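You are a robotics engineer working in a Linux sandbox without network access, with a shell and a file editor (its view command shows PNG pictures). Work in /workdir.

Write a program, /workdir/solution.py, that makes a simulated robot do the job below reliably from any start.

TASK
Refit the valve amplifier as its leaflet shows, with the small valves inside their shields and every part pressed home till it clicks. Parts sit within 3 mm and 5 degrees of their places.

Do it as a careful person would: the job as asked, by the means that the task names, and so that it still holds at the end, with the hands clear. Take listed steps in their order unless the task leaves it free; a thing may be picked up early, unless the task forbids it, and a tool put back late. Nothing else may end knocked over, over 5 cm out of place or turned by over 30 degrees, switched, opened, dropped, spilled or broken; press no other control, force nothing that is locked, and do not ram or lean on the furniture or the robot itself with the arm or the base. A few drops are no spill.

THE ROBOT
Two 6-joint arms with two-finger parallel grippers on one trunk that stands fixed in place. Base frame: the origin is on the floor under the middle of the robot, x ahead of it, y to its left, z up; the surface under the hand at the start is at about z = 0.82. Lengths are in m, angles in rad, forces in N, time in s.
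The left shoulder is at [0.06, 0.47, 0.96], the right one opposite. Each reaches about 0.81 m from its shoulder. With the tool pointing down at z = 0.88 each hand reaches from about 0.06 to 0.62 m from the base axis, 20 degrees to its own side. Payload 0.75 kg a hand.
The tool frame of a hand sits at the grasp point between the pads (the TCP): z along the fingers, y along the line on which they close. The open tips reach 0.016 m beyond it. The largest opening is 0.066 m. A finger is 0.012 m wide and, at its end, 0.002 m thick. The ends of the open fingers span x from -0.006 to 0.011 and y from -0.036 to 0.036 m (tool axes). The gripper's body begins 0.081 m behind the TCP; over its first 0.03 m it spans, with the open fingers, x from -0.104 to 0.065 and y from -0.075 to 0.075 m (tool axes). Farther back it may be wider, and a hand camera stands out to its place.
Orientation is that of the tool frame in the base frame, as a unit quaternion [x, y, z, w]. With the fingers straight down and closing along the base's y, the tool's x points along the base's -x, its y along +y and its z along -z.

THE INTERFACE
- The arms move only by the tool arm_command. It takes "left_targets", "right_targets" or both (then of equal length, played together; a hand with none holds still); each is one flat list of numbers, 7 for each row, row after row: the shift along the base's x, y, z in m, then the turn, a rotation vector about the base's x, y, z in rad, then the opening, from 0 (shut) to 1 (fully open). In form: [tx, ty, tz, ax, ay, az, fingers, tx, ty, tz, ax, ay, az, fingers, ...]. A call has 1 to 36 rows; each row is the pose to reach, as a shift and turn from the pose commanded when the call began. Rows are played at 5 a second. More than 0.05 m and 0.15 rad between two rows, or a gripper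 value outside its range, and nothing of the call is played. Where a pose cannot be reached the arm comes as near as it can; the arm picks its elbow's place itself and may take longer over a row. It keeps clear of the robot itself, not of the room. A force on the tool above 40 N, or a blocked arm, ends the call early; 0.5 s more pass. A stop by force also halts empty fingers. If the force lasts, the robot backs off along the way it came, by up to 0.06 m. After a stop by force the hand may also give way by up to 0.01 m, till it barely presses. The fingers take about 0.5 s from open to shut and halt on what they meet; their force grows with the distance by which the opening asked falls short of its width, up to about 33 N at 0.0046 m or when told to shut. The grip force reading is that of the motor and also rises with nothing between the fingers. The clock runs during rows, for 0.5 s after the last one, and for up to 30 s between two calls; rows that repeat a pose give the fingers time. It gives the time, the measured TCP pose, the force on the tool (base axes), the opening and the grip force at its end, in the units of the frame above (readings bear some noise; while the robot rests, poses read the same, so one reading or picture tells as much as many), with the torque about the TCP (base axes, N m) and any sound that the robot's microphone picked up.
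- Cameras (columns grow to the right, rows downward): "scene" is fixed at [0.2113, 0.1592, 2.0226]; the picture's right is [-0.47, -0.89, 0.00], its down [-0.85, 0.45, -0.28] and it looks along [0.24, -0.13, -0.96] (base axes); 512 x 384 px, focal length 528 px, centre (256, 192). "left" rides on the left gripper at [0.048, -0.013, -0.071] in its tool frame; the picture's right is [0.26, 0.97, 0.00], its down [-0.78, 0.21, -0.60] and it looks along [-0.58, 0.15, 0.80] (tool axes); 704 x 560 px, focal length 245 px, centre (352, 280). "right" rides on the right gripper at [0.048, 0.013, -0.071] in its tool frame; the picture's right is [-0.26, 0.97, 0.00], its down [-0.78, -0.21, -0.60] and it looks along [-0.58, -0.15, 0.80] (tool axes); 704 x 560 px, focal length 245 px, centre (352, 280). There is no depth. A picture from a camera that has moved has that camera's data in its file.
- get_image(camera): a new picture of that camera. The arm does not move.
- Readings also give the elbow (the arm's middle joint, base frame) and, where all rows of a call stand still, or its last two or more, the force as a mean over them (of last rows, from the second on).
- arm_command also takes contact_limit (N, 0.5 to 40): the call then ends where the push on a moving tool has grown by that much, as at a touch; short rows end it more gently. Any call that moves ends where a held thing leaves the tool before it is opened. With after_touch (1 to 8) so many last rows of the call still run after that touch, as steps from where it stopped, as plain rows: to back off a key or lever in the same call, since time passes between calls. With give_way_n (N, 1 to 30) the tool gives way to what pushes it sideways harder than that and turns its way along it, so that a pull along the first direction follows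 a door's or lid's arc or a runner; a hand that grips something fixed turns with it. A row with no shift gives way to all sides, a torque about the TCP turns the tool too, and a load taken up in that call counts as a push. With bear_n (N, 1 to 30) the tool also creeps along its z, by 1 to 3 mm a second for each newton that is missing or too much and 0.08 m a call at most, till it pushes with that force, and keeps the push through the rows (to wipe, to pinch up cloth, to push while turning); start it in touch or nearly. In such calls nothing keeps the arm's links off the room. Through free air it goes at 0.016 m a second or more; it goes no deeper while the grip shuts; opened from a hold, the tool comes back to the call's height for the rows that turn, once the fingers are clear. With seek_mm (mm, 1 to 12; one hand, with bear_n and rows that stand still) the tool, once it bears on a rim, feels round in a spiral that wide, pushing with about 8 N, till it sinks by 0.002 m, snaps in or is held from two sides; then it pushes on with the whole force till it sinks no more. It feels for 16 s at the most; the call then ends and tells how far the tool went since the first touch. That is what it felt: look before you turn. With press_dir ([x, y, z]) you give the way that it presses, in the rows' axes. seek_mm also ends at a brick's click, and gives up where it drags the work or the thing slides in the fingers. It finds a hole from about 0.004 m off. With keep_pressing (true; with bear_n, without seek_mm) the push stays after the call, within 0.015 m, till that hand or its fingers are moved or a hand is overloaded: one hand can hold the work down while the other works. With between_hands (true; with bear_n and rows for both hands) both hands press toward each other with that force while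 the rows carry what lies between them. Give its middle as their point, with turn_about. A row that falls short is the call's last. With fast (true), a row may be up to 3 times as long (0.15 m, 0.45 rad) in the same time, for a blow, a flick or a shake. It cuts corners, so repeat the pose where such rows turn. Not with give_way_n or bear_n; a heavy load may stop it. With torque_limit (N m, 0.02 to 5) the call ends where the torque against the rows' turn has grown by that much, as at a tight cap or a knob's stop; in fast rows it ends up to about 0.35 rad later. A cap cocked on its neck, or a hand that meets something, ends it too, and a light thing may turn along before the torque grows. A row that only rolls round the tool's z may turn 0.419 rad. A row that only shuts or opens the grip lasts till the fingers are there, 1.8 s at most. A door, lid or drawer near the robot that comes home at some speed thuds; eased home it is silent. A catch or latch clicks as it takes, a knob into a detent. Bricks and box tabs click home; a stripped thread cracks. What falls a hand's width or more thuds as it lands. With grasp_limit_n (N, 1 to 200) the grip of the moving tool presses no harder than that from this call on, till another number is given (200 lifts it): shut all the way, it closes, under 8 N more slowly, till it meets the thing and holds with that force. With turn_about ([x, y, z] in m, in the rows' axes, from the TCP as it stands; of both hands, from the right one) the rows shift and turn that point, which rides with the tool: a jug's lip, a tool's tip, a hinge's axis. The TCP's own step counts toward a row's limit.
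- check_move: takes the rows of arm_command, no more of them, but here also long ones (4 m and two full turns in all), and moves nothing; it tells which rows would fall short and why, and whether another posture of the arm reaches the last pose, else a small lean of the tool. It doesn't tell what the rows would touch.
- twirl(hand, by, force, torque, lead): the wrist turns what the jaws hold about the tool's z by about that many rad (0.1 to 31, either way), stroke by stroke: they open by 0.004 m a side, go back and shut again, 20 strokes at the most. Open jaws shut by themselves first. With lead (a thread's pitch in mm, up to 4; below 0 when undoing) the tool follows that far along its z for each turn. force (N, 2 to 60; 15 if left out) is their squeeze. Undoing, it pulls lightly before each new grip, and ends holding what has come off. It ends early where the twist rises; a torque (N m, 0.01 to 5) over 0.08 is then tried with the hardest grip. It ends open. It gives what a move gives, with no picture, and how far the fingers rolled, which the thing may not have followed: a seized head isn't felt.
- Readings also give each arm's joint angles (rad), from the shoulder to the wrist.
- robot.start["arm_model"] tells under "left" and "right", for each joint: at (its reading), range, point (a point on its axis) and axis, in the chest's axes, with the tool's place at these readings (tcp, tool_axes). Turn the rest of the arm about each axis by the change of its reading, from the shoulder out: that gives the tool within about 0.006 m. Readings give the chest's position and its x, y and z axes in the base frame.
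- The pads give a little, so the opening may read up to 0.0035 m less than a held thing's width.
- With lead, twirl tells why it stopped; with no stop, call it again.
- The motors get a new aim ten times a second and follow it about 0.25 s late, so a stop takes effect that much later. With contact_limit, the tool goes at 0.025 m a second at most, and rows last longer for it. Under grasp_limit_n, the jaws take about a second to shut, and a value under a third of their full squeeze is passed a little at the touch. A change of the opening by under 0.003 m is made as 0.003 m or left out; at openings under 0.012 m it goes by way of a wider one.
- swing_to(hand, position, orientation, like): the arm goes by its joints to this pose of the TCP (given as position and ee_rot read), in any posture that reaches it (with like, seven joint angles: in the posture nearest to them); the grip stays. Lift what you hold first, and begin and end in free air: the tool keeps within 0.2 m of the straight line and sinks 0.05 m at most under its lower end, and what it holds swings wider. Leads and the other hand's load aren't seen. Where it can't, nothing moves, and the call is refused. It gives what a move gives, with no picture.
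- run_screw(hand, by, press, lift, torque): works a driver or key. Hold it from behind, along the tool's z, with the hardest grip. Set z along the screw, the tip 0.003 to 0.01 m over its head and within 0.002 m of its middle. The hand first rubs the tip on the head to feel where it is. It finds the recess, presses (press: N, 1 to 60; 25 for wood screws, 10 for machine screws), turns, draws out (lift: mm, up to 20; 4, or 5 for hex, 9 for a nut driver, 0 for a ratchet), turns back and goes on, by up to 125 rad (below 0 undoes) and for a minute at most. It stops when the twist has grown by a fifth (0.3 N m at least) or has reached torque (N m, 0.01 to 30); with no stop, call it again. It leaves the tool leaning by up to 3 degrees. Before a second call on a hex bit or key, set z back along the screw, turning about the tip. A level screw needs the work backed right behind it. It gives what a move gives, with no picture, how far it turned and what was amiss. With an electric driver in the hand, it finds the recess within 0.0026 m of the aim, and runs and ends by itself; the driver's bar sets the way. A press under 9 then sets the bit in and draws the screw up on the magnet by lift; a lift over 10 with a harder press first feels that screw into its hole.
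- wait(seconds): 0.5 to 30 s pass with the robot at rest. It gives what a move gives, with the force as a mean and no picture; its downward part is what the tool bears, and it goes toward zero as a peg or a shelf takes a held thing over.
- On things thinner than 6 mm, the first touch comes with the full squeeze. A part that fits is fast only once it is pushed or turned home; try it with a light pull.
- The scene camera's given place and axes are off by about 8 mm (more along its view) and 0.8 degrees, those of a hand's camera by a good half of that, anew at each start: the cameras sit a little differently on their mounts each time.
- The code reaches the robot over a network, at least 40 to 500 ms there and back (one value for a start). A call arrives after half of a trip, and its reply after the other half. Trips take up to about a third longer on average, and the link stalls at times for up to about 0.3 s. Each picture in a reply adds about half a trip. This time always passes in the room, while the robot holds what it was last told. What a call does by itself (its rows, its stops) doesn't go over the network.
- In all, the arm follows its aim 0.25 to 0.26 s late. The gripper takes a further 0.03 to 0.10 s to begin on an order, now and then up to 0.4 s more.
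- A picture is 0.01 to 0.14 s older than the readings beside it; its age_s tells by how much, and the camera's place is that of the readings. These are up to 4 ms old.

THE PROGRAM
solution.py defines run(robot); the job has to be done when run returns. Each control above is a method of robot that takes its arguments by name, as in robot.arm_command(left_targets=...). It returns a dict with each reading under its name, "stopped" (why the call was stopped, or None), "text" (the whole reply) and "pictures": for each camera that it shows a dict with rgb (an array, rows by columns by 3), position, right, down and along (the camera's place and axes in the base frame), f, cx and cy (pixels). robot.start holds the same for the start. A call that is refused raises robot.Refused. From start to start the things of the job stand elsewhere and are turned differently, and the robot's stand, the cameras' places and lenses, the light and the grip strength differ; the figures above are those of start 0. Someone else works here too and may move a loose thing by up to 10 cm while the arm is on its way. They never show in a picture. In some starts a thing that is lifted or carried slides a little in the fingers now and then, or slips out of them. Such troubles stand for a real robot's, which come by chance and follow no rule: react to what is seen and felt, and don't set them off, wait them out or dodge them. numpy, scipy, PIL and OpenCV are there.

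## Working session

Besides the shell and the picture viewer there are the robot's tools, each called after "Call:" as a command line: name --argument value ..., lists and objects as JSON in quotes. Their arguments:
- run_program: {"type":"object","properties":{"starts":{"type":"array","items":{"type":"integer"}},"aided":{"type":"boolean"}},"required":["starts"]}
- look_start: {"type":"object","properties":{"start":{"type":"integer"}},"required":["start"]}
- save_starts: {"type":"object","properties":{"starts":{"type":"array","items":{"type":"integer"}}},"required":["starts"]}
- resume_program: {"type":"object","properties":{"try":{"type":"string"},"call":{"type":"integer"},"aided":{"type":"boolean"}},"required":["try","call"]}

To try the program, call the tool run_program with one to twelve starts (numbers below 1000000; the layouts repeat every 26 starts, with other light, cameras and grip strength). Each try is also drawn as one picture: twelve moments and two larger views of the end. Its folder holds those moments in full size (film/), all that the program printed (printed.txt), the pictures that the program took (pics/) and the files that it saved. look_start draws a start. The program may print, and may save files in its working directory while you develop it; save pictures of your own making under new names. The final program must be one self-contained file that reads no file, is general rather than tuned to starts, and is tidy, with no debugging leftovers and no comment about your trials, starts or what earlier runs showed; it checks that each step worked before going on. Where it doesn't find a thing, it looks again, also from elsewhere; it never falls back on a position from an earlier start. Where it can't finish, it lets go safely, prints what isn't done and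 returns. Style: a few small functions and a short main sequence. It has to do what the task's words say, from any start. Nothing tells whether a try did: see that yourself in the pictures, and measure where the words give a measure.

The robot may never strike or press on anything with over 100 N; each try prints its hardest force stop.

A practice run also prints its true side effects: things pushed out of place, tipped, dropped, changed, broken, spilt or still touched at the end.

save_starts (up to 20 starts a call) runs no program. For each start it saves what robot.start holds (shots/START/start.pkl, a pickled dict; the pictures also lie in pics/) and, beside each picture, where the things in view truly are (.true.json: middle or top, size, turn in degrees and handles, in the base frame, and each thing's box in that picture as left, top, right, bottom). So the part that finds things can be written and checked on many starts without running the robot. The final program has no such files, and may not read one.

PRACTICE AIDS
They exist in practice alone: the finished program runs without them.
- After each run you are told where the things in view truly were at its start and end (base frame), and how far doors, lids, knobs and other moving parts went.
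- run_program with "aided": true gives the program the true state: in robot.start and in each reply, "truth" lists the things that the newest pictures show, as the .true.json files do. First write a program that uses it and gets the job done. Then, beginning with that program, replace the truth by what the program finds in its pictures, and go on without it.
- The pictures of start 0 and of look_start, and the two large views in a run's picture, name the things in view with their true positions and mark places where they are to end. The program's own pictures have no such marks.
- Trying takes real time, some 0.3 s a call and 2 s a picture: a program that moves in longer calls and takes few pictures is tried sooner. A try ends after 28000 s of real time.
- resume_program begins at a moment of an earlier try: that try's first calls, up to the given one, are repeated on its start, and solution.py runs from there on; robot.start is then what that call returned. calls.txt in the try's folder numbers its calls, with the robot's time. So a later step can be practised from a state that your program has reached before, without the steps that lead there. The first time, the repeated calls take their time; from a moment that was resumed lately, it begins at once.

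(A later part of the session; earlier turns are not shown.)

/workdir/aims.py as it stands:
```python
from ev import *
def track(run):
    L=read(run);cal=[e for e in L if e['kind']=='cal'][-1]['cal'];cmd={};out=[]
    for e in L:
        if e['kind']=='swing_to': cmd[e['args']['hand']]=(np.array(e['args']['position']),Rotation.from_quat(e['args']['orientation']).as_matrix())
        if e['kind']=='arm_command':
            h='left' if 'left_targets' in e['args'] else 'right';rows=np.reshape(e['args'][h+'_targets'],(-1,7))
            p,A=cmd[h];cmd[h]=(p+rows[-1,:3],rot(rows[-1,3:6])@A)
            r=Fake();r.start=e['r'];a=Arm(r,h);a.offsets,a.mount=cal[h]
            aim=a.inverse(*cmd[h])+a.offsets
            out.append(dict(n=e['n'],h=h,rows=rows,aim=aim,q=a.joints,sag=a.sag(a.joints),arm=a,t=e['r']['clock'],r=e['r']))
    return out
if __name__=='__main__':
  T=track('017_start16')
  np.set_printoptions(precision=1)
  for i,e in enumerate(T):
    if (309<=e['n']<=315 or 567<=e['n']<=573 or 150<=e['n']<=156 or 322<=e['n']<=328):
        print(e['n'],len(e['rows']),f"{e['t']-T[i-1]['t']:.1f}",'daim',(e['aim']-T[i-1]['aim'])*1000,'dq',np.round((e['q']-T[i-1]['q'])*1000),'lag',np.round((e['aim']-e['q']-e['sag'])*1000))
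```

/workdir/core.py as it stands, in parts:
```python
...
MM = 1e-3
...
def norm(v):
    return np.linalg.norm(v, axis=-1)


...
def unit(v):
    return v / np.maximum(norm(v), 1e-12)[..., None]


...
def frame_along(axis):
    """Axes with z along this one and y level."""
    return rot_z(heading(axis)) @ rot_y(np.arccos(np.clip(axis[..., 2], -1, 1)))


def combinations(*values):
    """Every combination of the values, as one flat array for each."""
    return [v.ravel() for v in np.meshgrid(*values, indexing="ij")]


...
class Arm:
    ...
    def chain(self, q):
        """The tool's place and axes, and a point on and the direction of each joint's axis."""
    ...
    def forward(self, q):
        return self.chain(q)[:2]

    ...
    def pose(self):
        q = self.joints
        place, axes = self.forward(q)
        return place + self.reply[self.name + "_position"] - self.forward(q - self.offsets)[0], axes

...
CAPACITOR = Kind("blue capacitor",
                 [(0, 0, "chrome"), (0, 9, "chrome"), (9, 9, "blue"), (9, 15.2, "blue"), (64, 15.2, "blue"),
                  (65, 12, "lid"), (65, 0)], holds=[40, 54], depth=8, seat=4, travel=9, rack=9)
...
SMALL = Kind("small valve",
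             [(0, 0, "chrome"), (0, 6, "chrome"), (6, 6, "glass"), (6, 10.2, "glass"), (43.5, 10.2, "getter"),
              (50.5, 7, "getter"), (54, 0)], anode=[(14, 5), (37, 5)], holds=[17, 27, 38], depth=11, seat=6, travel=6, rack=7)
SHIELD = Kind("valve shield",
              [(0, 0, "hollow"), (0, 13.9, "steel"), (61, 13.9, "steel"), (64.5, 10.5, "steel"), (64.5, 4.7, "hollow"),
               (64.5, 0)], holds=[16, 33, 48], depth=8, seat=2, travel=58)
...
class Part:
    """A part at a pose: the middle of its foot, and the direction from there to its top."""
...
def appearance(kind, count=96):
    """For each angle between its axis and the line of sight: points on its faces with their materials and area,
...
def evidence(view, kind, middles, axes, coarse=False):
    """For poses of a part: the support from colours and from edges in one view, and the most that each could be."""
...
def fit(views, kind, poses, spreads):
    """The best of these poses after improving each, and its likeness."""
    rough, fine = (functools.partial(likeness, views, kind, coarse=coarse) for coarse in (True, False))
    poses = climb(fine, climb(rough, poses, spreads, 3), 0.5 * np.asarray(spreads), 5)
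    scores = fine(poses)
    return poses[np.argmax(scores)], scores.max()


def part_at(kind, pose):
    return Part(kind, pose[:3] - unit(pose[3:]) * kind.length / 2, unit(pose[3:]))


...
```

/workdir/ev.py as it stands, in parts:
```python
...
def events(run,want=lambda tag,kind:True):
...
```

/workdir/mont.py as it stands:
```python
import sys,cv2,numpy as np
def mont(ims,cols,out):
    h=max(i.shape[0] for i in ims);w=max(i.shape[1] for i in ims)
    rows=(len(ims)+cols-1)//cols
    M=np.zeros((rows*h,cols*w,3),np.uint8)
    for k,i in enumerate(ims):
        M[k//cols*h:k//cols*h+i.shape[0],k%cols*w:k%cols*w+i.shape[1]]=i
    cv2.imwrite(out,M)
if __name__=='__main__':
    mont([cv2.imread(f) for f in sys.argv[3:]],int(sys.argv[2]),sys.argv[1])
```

```bash
cd /workdir; cat > t.py <<'E'
from aims import *
np.set_printoptions(precision=1)
T=track('017_start16')
for h in ['left']:
  P=[e for e in T if e['h']==h]
  for i,e in enumerate(P):
    if i and len(e['rows'])>8 and i%3==0:
        a=e['arm'];d=e['q']-P[i-1]['q']
        print(e['n'],h,len(e['rows']),'q',np.round(e['q'],1),'lag',np.round((e['aim']-e['q']-e['sag'])*1000),'fk',(np.array(e['r'][h+'_position'])-a.forward(a.joints-a.offsets)[0])*1000)
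seen=set()
import re
for e in T:
    for l in e['r']['text'].splitlines():
        k=re.sub(r'[-\d.]+','#',l)[:70]
        if k not in seen: seen.add(k);print(e['n'],l[:200])
E
python t.py
```

```text
10 left 11 q [ 0.8  0.3  1.3 -0.   0.8 -0.5] lag [ -0. -10.   3.  -3.   1.   7.] fk [0.5 0.3 0.4]
16 left 10 q [ 1.  -0.   1.7 -0.5  0.7  1.2] lag [  6. -11.   8.  -2.  -3.   5.] fk [-0.2 -0.2  0.6]
22 left 17 q [-0.2 -0.4  1.9 -0.   1.6 -0.2] lag [-6. -6.  8.  2.  1. -1.] fk [0.  0.  0.5]
44 left 16 q [ 0.7  0.5  1.2 -0.5  1.1  1.5] lag [-3. 10. -6.  5. -3. -4.] fk [-0.1 -0.7  0.2]
50 left 10 q [ 0.4  0.6  0.9 -0.   1.9  0.1] lag [  4. -16.   8.   0.  -2.  -2.] fk [ 0.1 -0.1  0.7]
56 left 25 q [-0.2 -0.4  1.9  0.   1.6 -0.2] lag [-1. -5.  7. -3.  1. 10.] fk [-0.   0.1  0.2]
78 left 29 q [-0.1  0.7  1.   0.8  1.5 -1.9] lag [ -4.  16. -11.  -3.   2.  -5.] fk [-0.1  0.4 -0.2]
107 left 30 q [-0.2 -0.4  1.9  0.   1.6 -0.2] lag [ -6. -12.  10.   1.  -1.  -8.] fk [ 0.2 -0.3  0.5]
113 left 25 q [ 0.1  0.6  1.3  0.8  0.8 -1.7] lag [-4. 13.  3. -5.  1.  7.] fk [0.  0.  0.7]
140 left 15 q [ 0.9  0.4  1.4 -0.3  1.3  1.1] lag [ -5.  12. -11.   2.   3.  -7.] fk [-0.3 -0.1 -0. ]
146 left 21 q [-0.2 -0.4  1.9  0.   1.6 -0.2] lag [ -3.  -5. -13.  -6.   5.   9.] fk [-0.2  0.2  0.2]
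165 left 13 q [ 0.4  0.6  0.8 -0.   1.9  0.1] lag [  1.   5. -14. -11.   3.   4.] fk [ 0.  -0.2  0.4]
177 left 10 q [-0.  -0.   2.   0.4  1.2 -2. ] lag [-19. -13.  -1.  24.  19. -16.] fk [-0.  -0.4  0.7]
199 left 12 q [0.7 0.8 0.8 0.1 1.6 1. ] lag [  9.   7. -15. -21.  13.  22.] fk [0.5 0.2 0.4]
204 left 23 q [ 0.8  0.7  1.2 -0.   1.1  0.1] lag [  6.  -7.  28. -11. -18.  24.] fk [0.3 0.1 0.3]
214 left 19 q [ 0.9  0.8  0.9  0.1  1.2 -0.7] lag [  2. -11.  24.   3. -21.   7.] fk [ 0.   0.2 -0.4]
245 left 21 q [ 0.6  0.9  0.4  0.2  1.1 -0.6] lag [nan nan nan nan nan nan] fk [ 0.   0.3 -0.8]
271 left 36 q [ 0.8  0.8  1.  -0.8  1.6  1.9] lag [ 7. 17. -3. -5. 19. 10.] fk [-0.1 -0.2 -0.3]
300 left 14 q [0.4 0.5 1.  0.2 1.3 0.1] lag [  6.   1.  -1. -11.  -7.  18.] fk [-0.1 -0.1 -0.2]
322 left 9 q [ 1.   0.7  1.  -0.   1.2  0.1] lag [ -4. -35.  39. -12. -28.  22.] fk [ 0.3  0.5 -0.3]
332 left 20 q [ 0.9  0.8  0.7 -0.1  1.5  1. ] lag [ -1.   5.  -6. -13.   3.   6.] fk [-0.3 -0.   0.2]
338 left 30 q [-0.2 -0.4  1.9  0.   1.6 -0.2] lag [ -4. -12.  -4. -11.   3.  17.] fk [-0.1 -0.3  0.3]
372 left 13 q [ 0.4  0.6  1.   0.   1.4 -0.3] lag [ 3.  1. -3. -3. -8. 12.] fk [ 0.1 -0.4  0.3]
406 left 24 q [-0.2 -0.4  1.9  0.   1.6 -0.2] lag [ -4. -15.   0.  -8.   3.   4.] fk [-0.1  0.   0.1]
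412 left 22 q [ 0.1  0.6  1.1  0.5  1.3 -1.9] lag [-10.   2.  -0.  20.   1.  -7.] fk [ 0.1 -0.1  0.6]
472 left 18 q [-0.2 -0.4  1.9  0.   1.6 -0.2] lag [ -4. -12.   0.  -8.   1.  10.] fk [-0.2 -0.   0.2]
477 left 26 q [ 0.8  1.   0.5  0.5  1.5 -1.8] lag [ 1. -3. 13. 10. -7.  7.] fk [-0.4 -0.   0.6]
513 left 16 q [-0.2 -0.4  1.9  0.   1.6 -0.2] lag [ -3. -12.  -4.  -8.   5.   4.] fk [-0.1 -0.1  0.2]
577 left 27 q [ 0.7  0.2  1.7  0.5  1.2 -2. ] lag [ -7.   2. -10.  13.   7.   2.] fk [0.1 0.1 0.5]
592 left 11 q [ 1.2  0.7  1.1 -0.6  1.2  1. ] lag [  5. -21.  12. -15.   3.  17.] fk [-0.2  0.1  0.2]
597 left 23 q [ 1.   0.7  1.1 -0.   1.1 -0.1] lag [  2.   0.  20. -12. -12.  27.] fk [-0.3  0.  -0.1]
607 left 11 q [ 0.7  0.8  0.8 -0.   1.4  0.2] lag [ -2. -11.  24.  -9. -22.   5.] fk [-0.1 -0.  -0.4]
644 left 17 q [ 0.4  0.6  1.1  0.7  1.  -0.8] lag [  5.   2.  -0.  -3. -14.  12.] fk [ 0.1 -0.1  0.1]
696 left 17 q [-0.2 -0.4  1.9  0.   1.6 -0.2] lag [ -6. -13.  -4.  -7.   8.   2.] fk [ 0.   0.4 -0.1]
2 clock: 3.0
2 left_position: [0.2994, 0.5083, 1.101]
2 left_ee_rot: [0.0, 0.999, 0.0, 0.051]
2 left_force: [3.7, 0.7, 2.7]
2 left_wrist_torque: [-0.02, 0.07, -0.09]
2 left_grip_width: 0.0659
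2 left_gripper_force: 0.1
2 left_joint angles: [-0.173, -0.442, 0.0, 1.868, 0.017, 1.614, -0.173]
2 left_elbow: [-0.013, 0.457, 1.2571]
2 right_position: [0.3357, -0.7084, 1.1055]
2 right_ee_rot: [0.001, 1.0, 0.009, -0.011]
2 right_force: [-2.0, 2.3, -1.5]
2 right_wrist_torque: [-0.04, -0.1, 0.03]
2 right_grip_width: 0.0659
2 right_gripper_force: 0.0
2 right_joint angles: [-0.712, 0.049, 0.0, 1.36, -0.002, 1.763, -0.712]
2 right_elbow: [0.1161, -0.518, 1.257]
2 left joints allow a turn about the tool's z of: [2.793, -3.142]
2 chest position: [-0.0003, -0.0001, 0.9601]
2 chest axes: [[1.0, 0.0, 0.0], [0.0, 1.0, 0.0], [0.0, 0.0, 1.0]]
4 right joints allow a turn about the tool's z of: [3.142, -2.793]
80 left_mean force: [-8.21, -1.13, -0.84]
80 right_mean force: [3.51, -0.03, 2.37]
104 heard: snap
158 stopped in row 6 (right hand): the held thing left the tool; the commanded pose is now the measured one
```

```bash
cd /workdir; cat > t.py <<'E'
from aims import *
np.set_printoptions(precision=1)
T=track('017_start16');h='left'
P=[e for e in T if e['h']==h]
def tau(e):
    a=e['arm'];pl,ax,pts,dirs=a.chain(a.joints);F=-np.array(e['r'][h+'_force']);M=-np.array(e['r'][h+'_wrist_torque'])
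    return np.cross(dirs,pl-pts)@F+dirs@M
for e in P:
    if 98<e['n']<147:
        lag=e['aim']-e['q']-e['sag'];imp=tau(e)*SOFTNESS
        print(e['n'],len(e['rows']),'turn %.2f'%norm(e['rows'][-1,3:6]),'lag',np.round(lag*1000),'implied',np.round(imp*1000),'diff',np.round((lag-imp)*1000),e['r']['left_grip_width'])
E
python t.py
```

```text
99 4 turn 0.01 lag [ 3. -9.  5. -0.  1. -0.] implied [ 2. -2.  5.  0. 14. -1.] diff [  2.  -8.   0.  -1. -12.   0.] 0.0363
100 4 turn 0.04 lag [-1. 21.  2.  3.  5. -2.] implied [-4.  6. -1. -2. -6.  0.] diff [ 3. 15.  2.  6. 11. -2.] 0.0363
101 2 turn 0.02 lag [-1. 29. 14.  3.  6. -3.] implied [-2. 17.  3. -1. -2. -1.] diff [ 0. 12. 11.  5.  8. -2.] 0.0363
102 3 turn 0.03 lag [-1. 39. 16.  0. 21. -3.] implied [-3. 34. 14. -1. 13.  0.] diff [ 1.  6.  2.  2.  8. -3.] 0.0363
103 3 turn 0.03 lag [-1. 53. 27.  3. 24. -3.] implied [ 1. 50. 18. -1. 14. -0.] diff [-2.  3.  9.  4. 10. -3.] 0.0363
104 3 turn 0.03 lag [-1. 59. 39.  1. 25. -3.] implied [-0. 59. 23. -2. 20.  0.] diff [-1. -1. 16.  3.  5. -3.] 0.0363
105 5 turn 0.12 lag [ 0.  0.  3. -0. -3.  0.] implied [-2. -6. -4. -2. -6. -2.] diff [2. 6. 7. 2. 3. 2.] 0.0363
106 2 turn 0.00 lag [ 0.  0.  2. -1.  0.  0.] implied [ 3.  2.  4.  1.  8. -1.] diff [-3. -2. -2. -2. -8.  1.] 0.0472
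107 30 turn 1.02 lag [ -6. -12.  10.   1.  -1.  -8.] implied [-1.  1.  5. -3.  9. -1.] diff [ -5. -13.   5.   5. -10.  -6.] 0.0472
109 17 turn 0.77 lag [-4. 10. -1. -1. -2. -5.] implied [ -1.  -7.  -8.  -2. -25.  -0.] diff [-3. 17.  7.  1. 23. -5.] 0.0472
111 11 turn 0.59 lag [  2. -10.   9.  -7.  -1.  11.] implied [-1.  1.  7.  5. 16.  1.] diff [  4. -11.   2. -13. -16.  10.] 0.0472
113 25 turn 1.94 lag [-4. 13.  3. -5.  1.  7.] implied [ 1.  6.  3. -4.  2. -1.] diff [-4.  7. -1. -1. -1.  8.] 0.0472
115 2 turn 0.00 lag [-4. 13.  3.  1.  1.  4.] implied [-5.  3.  1. -4. -2.  1.] diff [ 1. 10.  2.  4.  3.  3.] 0.0392
116 18 turn 1.17 lag [  3.  14. -14.  -2.   2.  11.] implied [  0.  -5. -10.   0. -20.   1.] diff [ 3. 19. -5. -2. 23. 10.] 0.0392
118 7 turn 0.01 lag [ -2.  14. -12.   1.   5.   9.] implied [  2.  -5. -10.   3. -20.   1.] diff [-4. 20. -3. -2. 25.  7.] 0.0392
119 2 turn 0.00 lag [ -3.  15. -12.   0.   4.   4.] implied [ -2.  -3.  -9.  -1. -20.   2.] diff [-1. 18. -4.  1. 24.  2.] 0.0392
120 2 turn 0.01 lag [ 7. 11. -5. -2. -0.  4.] implied [  1.  -6. -10.   2. -19.   1.] diff [ 6. 17.  4. -4. 19.  3.] 0.0392
121 2 turn 0.00 lag [ 4. -9.  1.  1.  4.  4.] implied [ 1.  1.  7.  0. 18.  0.] diff [  3. -10.  -6.   1. -15.   4.] 0.0392
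122 2 turn 0.03 lag [ -3. -14.  -5.   1.  -3.   4.] implied [ -0. -10.  -4.   0.  -2.   1.] diff [-3. -5. -0.  1. -1.  3.] 0.0392
123 2 turn 0.00 lag [ -3. -12.  -5.   1.   4.   4.] implied [-0.  2.  8.  1. 18.  2.] diff [ -3. -14. -13.   0. -14.   2.] 0.0294
124 6 turn 0.01 lag [ -3. -12. -15.   2.   6.  -2.] implied [ -3. -14.  -6.  -2.  -3.  -0.] diff [ 0.  1. -9.  4.  9. -2.] 0.0294
125 15 turn 0.35 lag [ 3. 11.  6.  4. -4.  3.] implied [2. 5. 4. 3. 3. 1.] diff [ 1.  6.  2.  1. -7.  2.] 0.0294
129 2 turn 0.00 lag [ 3. 11.  6.  4. -4.  3.] implied [1. 3. 2. 2. 1. 1.] diff [ 2.  8.  4.  2. -5.  2.] 0.0294
130 5 turn 0.01 lag [-2.  8. 10.  1. -5. -2.] implied [1. 4. 2. 1. 1. 0.] diff [-3.  4.  7. -1. -6. -2.] 0.0294
131 2 turn 0.02 lag [ -5. -12.   4.   5.   0.  -2.] implied [ 1. -1.  6.  2. 12.  2.] diff [ -6. -11.  -2.   3. -12.  -3.] 0.0294
132 2 turn 0.01 lag [ -3. -15. -10.   1.   0.  -2.] implied [ -2. -10.  -5.  -1.  -3.   1.] diff [-1. -5. -5.  2.  3. -2.] 0.0294
133 2 turn 0.01 lag [  3. -13. -10.   3.  -1.  -2.] implied [ 2. -9. -4.  2. -0. -0.] diff [ 0. -3. -7.  1. -1. -1.] 0.0294
134 2 turn 0.02 lag [-2.  7. -4.  1. -2. -2.] implied [ -3.  -4.  -8.  -4. -13.   0.] diff [ 1. 11.  4.  4. 11. -2.] 0.0294
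135 2 turn 0.02 lag [ 5. 10.  5.  1.  3.  0.] implied [ 3.  4.  3.  3.  2. -1.] diff [ 2.  6.  2. -2.  1.  1.] 0.0294
136 4 turn 0.00 lag [ 5. 15.  3. -6.  5.  5.] implied [ 0. 14.  8. -0.  3. -1.] diff [ 5.  0. -5. -6.  2.  6.] 0.0294
137 2 turn 0.00 lag [ 3. 10.  3.  7. -0. -4.] implied [ 2.  3.  0.  3. -1.  1.] diff [ 1.  6.  2.  5.  1. -5.] 0.0393
138 20 turn 0.68 lag [ -4.  -5. -13.   0.   5.  -5.] implied [-0. -3. -3. -2. -1. -2.] diff [-4. -3. -9.  2.  6. -3.] 0.0393
140 15 turn 0.23 lag [ -5.  12. -11.   2.   3.  -7.] implied [  2.  -2.  -8.  -3. -16.  -1.] diff [-7. 15. -3.  5. 18. -6.] 0.0393
142 13 turn 1.04 lag [ -3.  13. -14.   4.   1.  -5.] implied [ -3.  -4.  -8.  -3. -18.  -1.] diff [-0. 17. -6.  7. 19. -4.] 0.0393
144 16 turn 0.91 lag [ -2. -11.   9.   3.  -4.  -9.] implied [ 3. -1.  5. -5.  9. -1.] diff [ -6.  -9.   3.   8. -13.  -8.] 0.0393
146 21 turn 1.36 lag [ -3.  -5. -13.  -6.   5.   9.] implied [-1. -3. -3. -2. -1.  1.] diff [-2. -3. -9. -4.  6.  8.] 0.0393
```

```bash
cd /workdir; cat > t.py <<'E'
from aims import *
np.set_printoptions(precision=1)
for run,h,lim in [('017_start16','right',9999),('017_start16','left',157),('017_start10','right',471),('017_start10','left',471)]:
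    P=[e for e in track(run) if e['h']==h and 40<e['n']<lim];D=[];Z=[]
    for a,e in zip(P,P[1:]):
        d=e['q']-a['q'];lag=e['aim']-e['q']-e['sag']
        if abs(e['rows'][-1,:6]).max()<1e-9 and e['arm'].width>a['arm'].width-.001: Z.append(d)
        if len(e['rows'])<12 and np.isfinite(lag[0]) and abs(e['r'][h+'_force'][2])<5: D.append((d,lag,e['sag'],e['aim']-a['aim']))
    D=np.array(D)*1000;print(run,h,len(D),'still dq std',np.std(Z,0)*1000,len(Z))
    for j in range(6):
        m=(abs(D[:,0,j])>4)&(D[:,3,j]*D[:,0,j]>0);s=np.sign(D[m,0,j]);g=D[m,2,j];y=D[m,1,j]
        A=np.c_[s,s*abs(g),g,0*g+1] if j in(1,2,3,4) else np.c_[s,0*s+1]
        x=least_squares(lambda x:A@x-y,np.zeros(A.shape[1]),loss='soft_l1',f_scale=2).x
        print('  j',j,m.sum(),'F,F*g,g,c',np.round(x,2).tolist(),'g range %.0f %.0f'%(g.min(),g.max()),'F mean %.1f'%np.median(y*s),'res %.1f'%np.median(abs(A@x-y)))
E
python t.py
```

```text
017_start16 right 197 still dq std [0.5 0.6 1.3 3.  2.3 2.3] 25
  j 0 30 F,F*g,g,c [5.41, -0.31] g range 0 0 F mean 5.7 res 1.1
  j 1 69 F,F*g,g,c [3.43, 0.49, 0.15, 2.77] g range -28 -15 F mean 14.5 res 1.6
  j 2 98 F,F*g,g,c [-1.92, 1.0, -0.76, -7.92] g range -10 -7 F mean 7.0 res 2.7
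  j 3 93 F,F*g,g,c [1.23, 0.03, -0.1, -0.39] g range -6 11 F mean 1.7 res 2.5
  j 4 99 F,F*g,g,c [1.67, -0.26, 0.36, -0.14] g range -3 3 F mean 1.3 res 2.6
  j 5 86 F,F*g,g,c [3.13, 1.34] g range 0 0 F mean 3.8 res 3.5
017_start16 left 39 still dq std [0.9 2.2 0.4 5.8 2.9 3.9] 4
  j 0 13 F,F*g,g,c [2.26, 0.02] g range 0 0 F mean 2.5 res 1.1
  j 1 14 F,F*g,g,c [-17.2, 1.38, 0.62, 13.18] g range -27 -18 F mean 15.2 res 1.4
  j 2 26 F,F*g,g,c [18.87, -1.5, -0.19, -2.77] g range -10 -8 F mean 4.8 res 2.4
  j 3 17 F,F*g,g,c [-0.3, 0.11, -0.08, 0.72] g range -7 10 F mean 0.0 res 0.9
  j 4 22 F,F*g,g,c [0.09, 0.06, 0.7, -0.23] g range -4 1 F mean 0.4 res 1.9
  j 5 17 F,F*g,g,c [2.04, -0.08] g range 0 0 F mean 2.2 res 3.3
017_start10 right 46 still dq std [1.8 1.1 1.4 1.9 2.3 1.9] 6
  j 0 10 F,F*g,g,c [4.35, 0.15] g range 0 0 F mean 4.1 res 1.3
  j 1 16 F,F*g,g,c [-0.2, 0.55, -0.2, -3.59] g range -29 -7 F mean 12.8 res 1.8
  j 2 27 F,F*g,g,c [27.17, -2.26, -1.17, -9.66] g range -10 -8 F mean 7.2 res 3.6
  j 3 29 F,F*g,g,c [2.49, -1.18, 1.91, 1.03] g range -3 1 F mean 2.0 res 2.9
  j 4 26 F,F*g,g,c [0.67, 0.04, 0.47, -1.61] g range -4 -0 F mean 0.6 res 2.6
  j 5 22 F,F*g,g,c [4.88, -1.9] g range 0 0 F mean 3.9 res 2.3
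017_start10 left 164 still dq std [1.1 0.8 2.4 1.2 2.7 1.2] 22
  j 0 24 F,F*g,g,c [5.0, -0.97] g range 0 0 F mean 4.5 res 1.5
  j 1 58 F,F*g,g,c [4.16, 0.38, -0.1, -2.44] g range -27 -13 F mean 12.4 res 2.2
  j 2 79 F,F*g,g,c [13.38, -0.88, -0.91, -7.76] g range -10 -7 F mean 6.2 res 3.6
  j 3 70 F,F*g,g,c [1.5, 0.05, -0.19, -0.42] g range -11 10 F mean 1.7 res 1.9
  j 4 84 F,F*g,g,c [1.28, -0.47, 0.89, 0.14] g range -4 2 F mean 0.7 res 3.0
  j 5 53 F,F*g,g,c [4.81, 1.53] g range 0 0 F mean 5.6 res 3.2
```

```bash
cd /workdir/runs; python ../mont.py ../v/a.png 2 017_start10/ov_170_held.jpg 017_start10/ov_401_held.jpg 017_start10/ov_438_held.jpg 017_start10/ov_528_held.jpg 017_start16/ov_492_held.jpg 017_start16/ov_283_held.jpg 017_start10/ov_689_held.jpg 017_start16/ov_354_held.jpg
```

```text
(no output)
```

View /workdir/v/a.png

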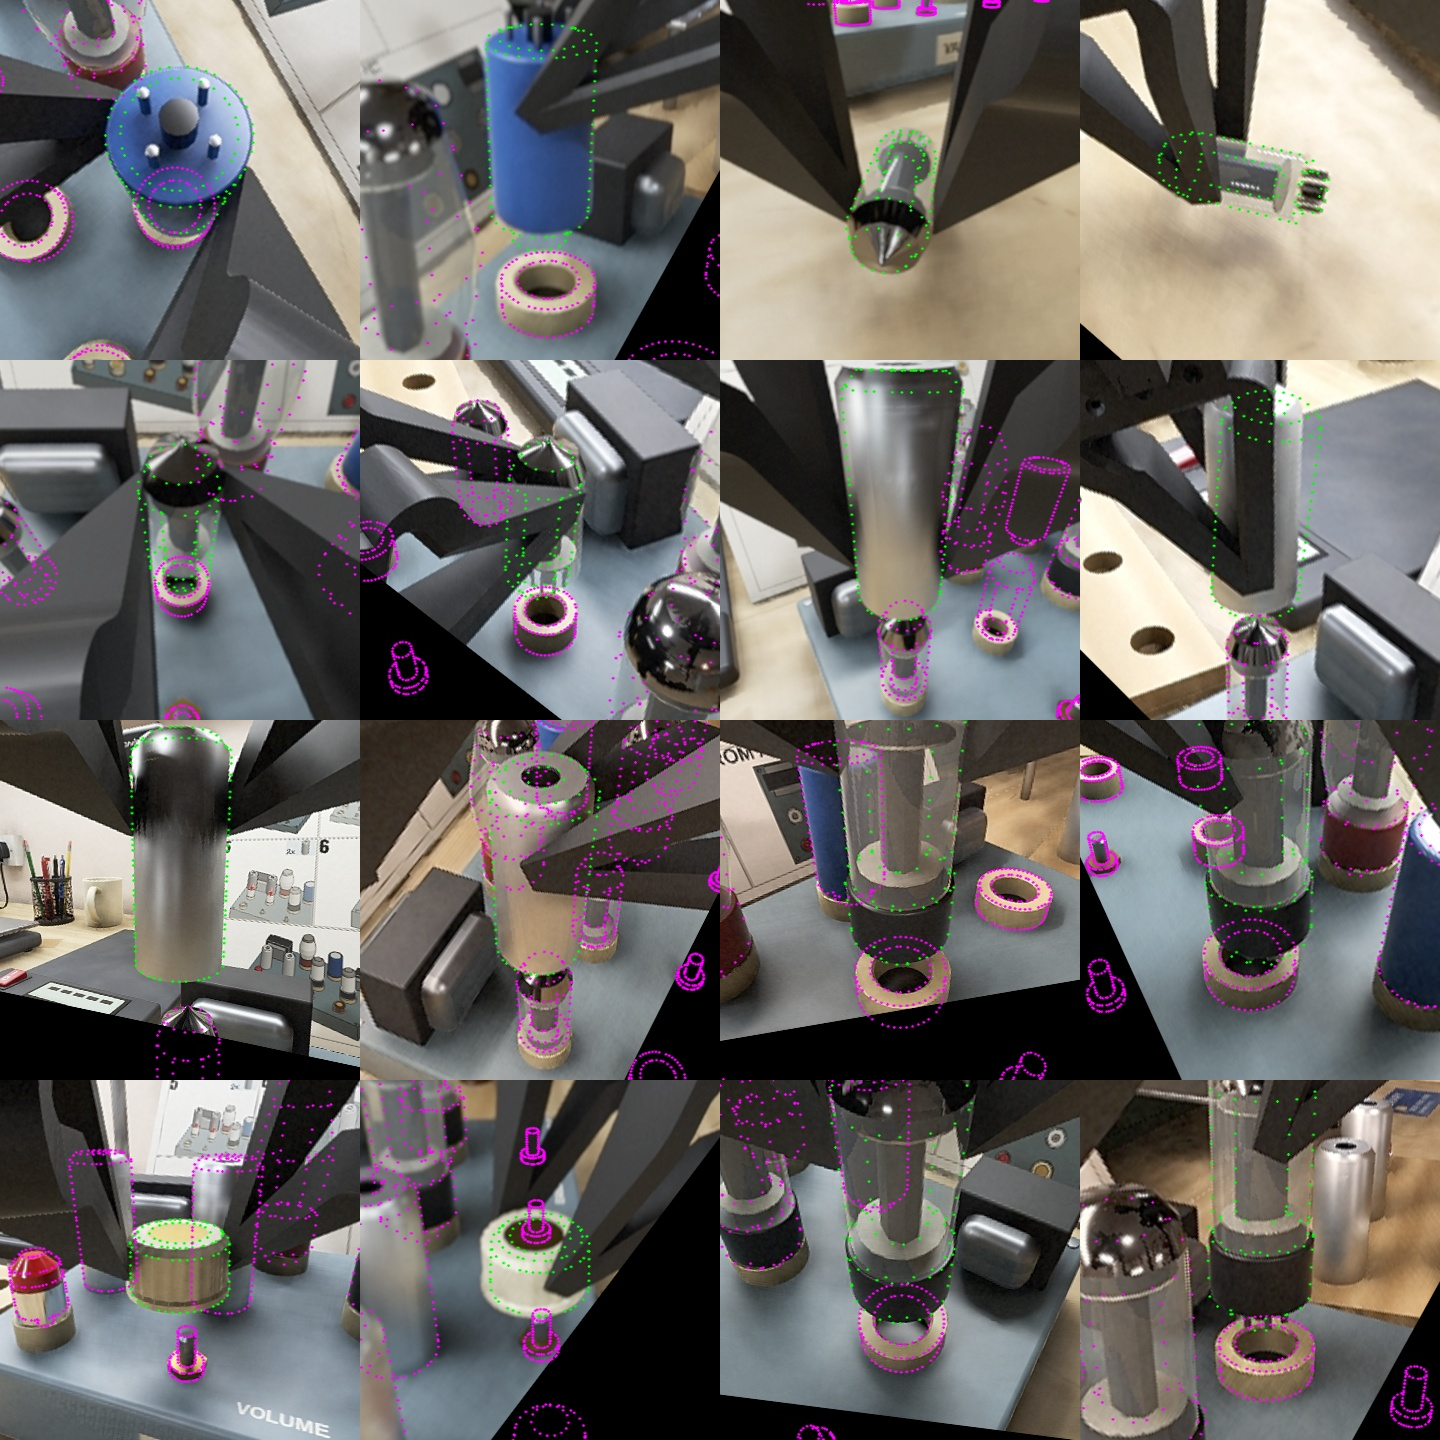

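```bash
cd /workdir; cat > tflip.py <<'E'
from ev import *
import sys
def over(p):
    h,r=np.array([(a+b)/2 for a,b,m in p.kind.pieces]).T;w=np.array([(b[0]-a[0])*(m!='anode') for a,b,m in p.kind.pieces])*r*r
    return Part(p.kind,p.foot+2*(h@w/w.sum())*p.axis,-p.axis)
def total(views,p,lam=.1):
    out=0;ao,lo=(np.mean(v) for v in appearance(p.kind)[3:])
    for v in views:
        f=frame_along(unit(v.place-p.middle));s=np.array(combinations(np.arange(-2,2.1,.5),np.arange(-2,2.1,.5),[0])).T*MM
        c,e,a,l=evidence(v,p.kind,p.middle+s@f.T,np.tile(p.axis,(len(s),1)))
        sc=np.array([.35*c/ao,1.17*(e-lam*l)/lo]);out=out+sc[:,np.argmax(sc.sum(0))]
    return out
if __name__=='__main__':
  for run in sys.argv[1:]:
    for e in events(run,lambda t,k:k in(SHIELD,SMALL,CAPACITOR)):
        p=e['part'];R=[]
        for q in (p,over(p)):
            pose,s=fit(e['views'],q.kind,q.pose[None],[.002]*3+[.03]*3);R.append((s,total(e['views'],part_at(q.kind,pose))))
        print(run[-2:],e['n'],e['tag'],p.kind.name[-6:],'tilt %.0f'%np.degrees(np.arccos(p.axis[2])),e['true'] and e['true']['tilt'],'like %.2f %.2f'%(R[0][0],R[1][0]),'diff',R[0][1]-R[1][1])
E
python tflip.py 017_start16 017_start10
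```

```text
16 114 look acitor tilt 0 0 like 0.56 0.37 diff [0.1  0.63]
16 129 held acitor tilt 0 0 like 0.45 0.38 diff [0.06 0.16]
16 145 look acitor tilt 0 0 like 0.59 0.50 diff [0.03 0.54]
16 202 look acitor tilt 90 90 like 0.52 0.45 diff [0.09 0.2 ]
16 218 held acitor tilt 92 91 like 0.33 0.30 diff [0.08 0.03]
16 231 look acitor tilt 90 90 like 0.57 0.50 diff [0.13 0.22]
16 247 held acitor tilt 1 0 like 0.33 0.31 diff [0.01 0.07]
16 377 look  valve tilt 0 0 like 0.26 0.22 diff [0.05 0.19]
16 393 held  valve tilt 2 2 like 0.14 0.11 diff [0.03 0.08]
16 413 look  valve tilt 0 0 like 0.26 0.21 diff [0.05 0.11]
16 429 held  valve tilt 2 1 like 0.15 0.12 diff [0.   0.07]
16 449 look shield tilt 180 0 like 0.23 0.23 diff [ 0.02 -0.28]
16 462 held shield tilt 91 90 like 0.20 0.19 diff [-0.06 -0.01]
16 478 look shield tilt 90 90 like 0.40 0.34 diff [0.1  0.28]
16 492 held shield tilt 2 1 like 0.13 0.09 diff [-0.02  0.09]
16 519 look shield tilt 0 0 like 0.26 0.22 diff [0.09 0.18]
16 536 held shield tilt 0 0 like 0.18 0.06 diff [0.   0.24]
10 120 look acitor tilt 0 0 like 0.56 0.43 diff [0.02 0.4 ]
10 136 held acitor tilt 1 1 like 0.45 0.36 diff [0.04 0.12]
10 152 look acitor tilt 88 90 like 0.49 0.51 diff [-0.1   0.02]
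10 170 held acitor tilt 1 178 like 0.19 0.24 diff [-0.03 -0.14]
10 321 look  valve tilt 0 0 like 0.27 0.22 diff [0.   0.18]
10 335 held  valve tilt 0 0 like 0.11 0.09 diff [0.02 0.03]
10 355 look  valve tilt 90 90 like 0.38 0.37 diff [ 0.01 -0.12]
10 371 look  valve tilt 90 90 like 0.35 0.34 diff [-0.06  0.02]
10 385 look  valve tilt 90 90 like 0.34 0.36 diff [-0.12 -0.02]
10 401 held  valve tilt 89 90 like 0.22 0.18 diff [0.02 0.07]
10 408 held  valve tilt 91 91 like 0.21 0.18 diff [-0.01  0.03]
10 426 look  valve tilt 90 90 like 0.37 0.36 diff [0.08 0.11]
10 438 held  valve tilt 4 1 like 0.09 0.05 diff [0.01 0.05]
10 482 look shield tilt 0 0 like 0.29 0.25 diff [0.05 0.24]
10 498 held shield tilt 0 0 like 0.15 0.18 diff [-0.01 -0.06]
10 512 look shield tilt 0 0 like 0.31 0.27 diff [0.11 0.27]
10 528 held shield tilt 5 0 like 0.11 0.12 diff [-0.02 -0.  ]
10 553 look shield tilt 0 0 like 0.25 0.23 diff [0.05 0.02]
10 569 held shield tilt 1 1 like 0.15 0.16 diff [ 0.02 -0.03]
10 582 held shield tilt 0 0 like 0.12 0.16 diff [ 0.02 -0.07]
```

```bash
cd /workdir/runs; python ../mont.py ../v/a.png 1 017_start10/ov_553_look.jpg 017_start10/ov_371_look.jpg 017_start10/ov_426_look.jpg 017_start16/ov_305_look.jpg
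```

```text
(no output)
```

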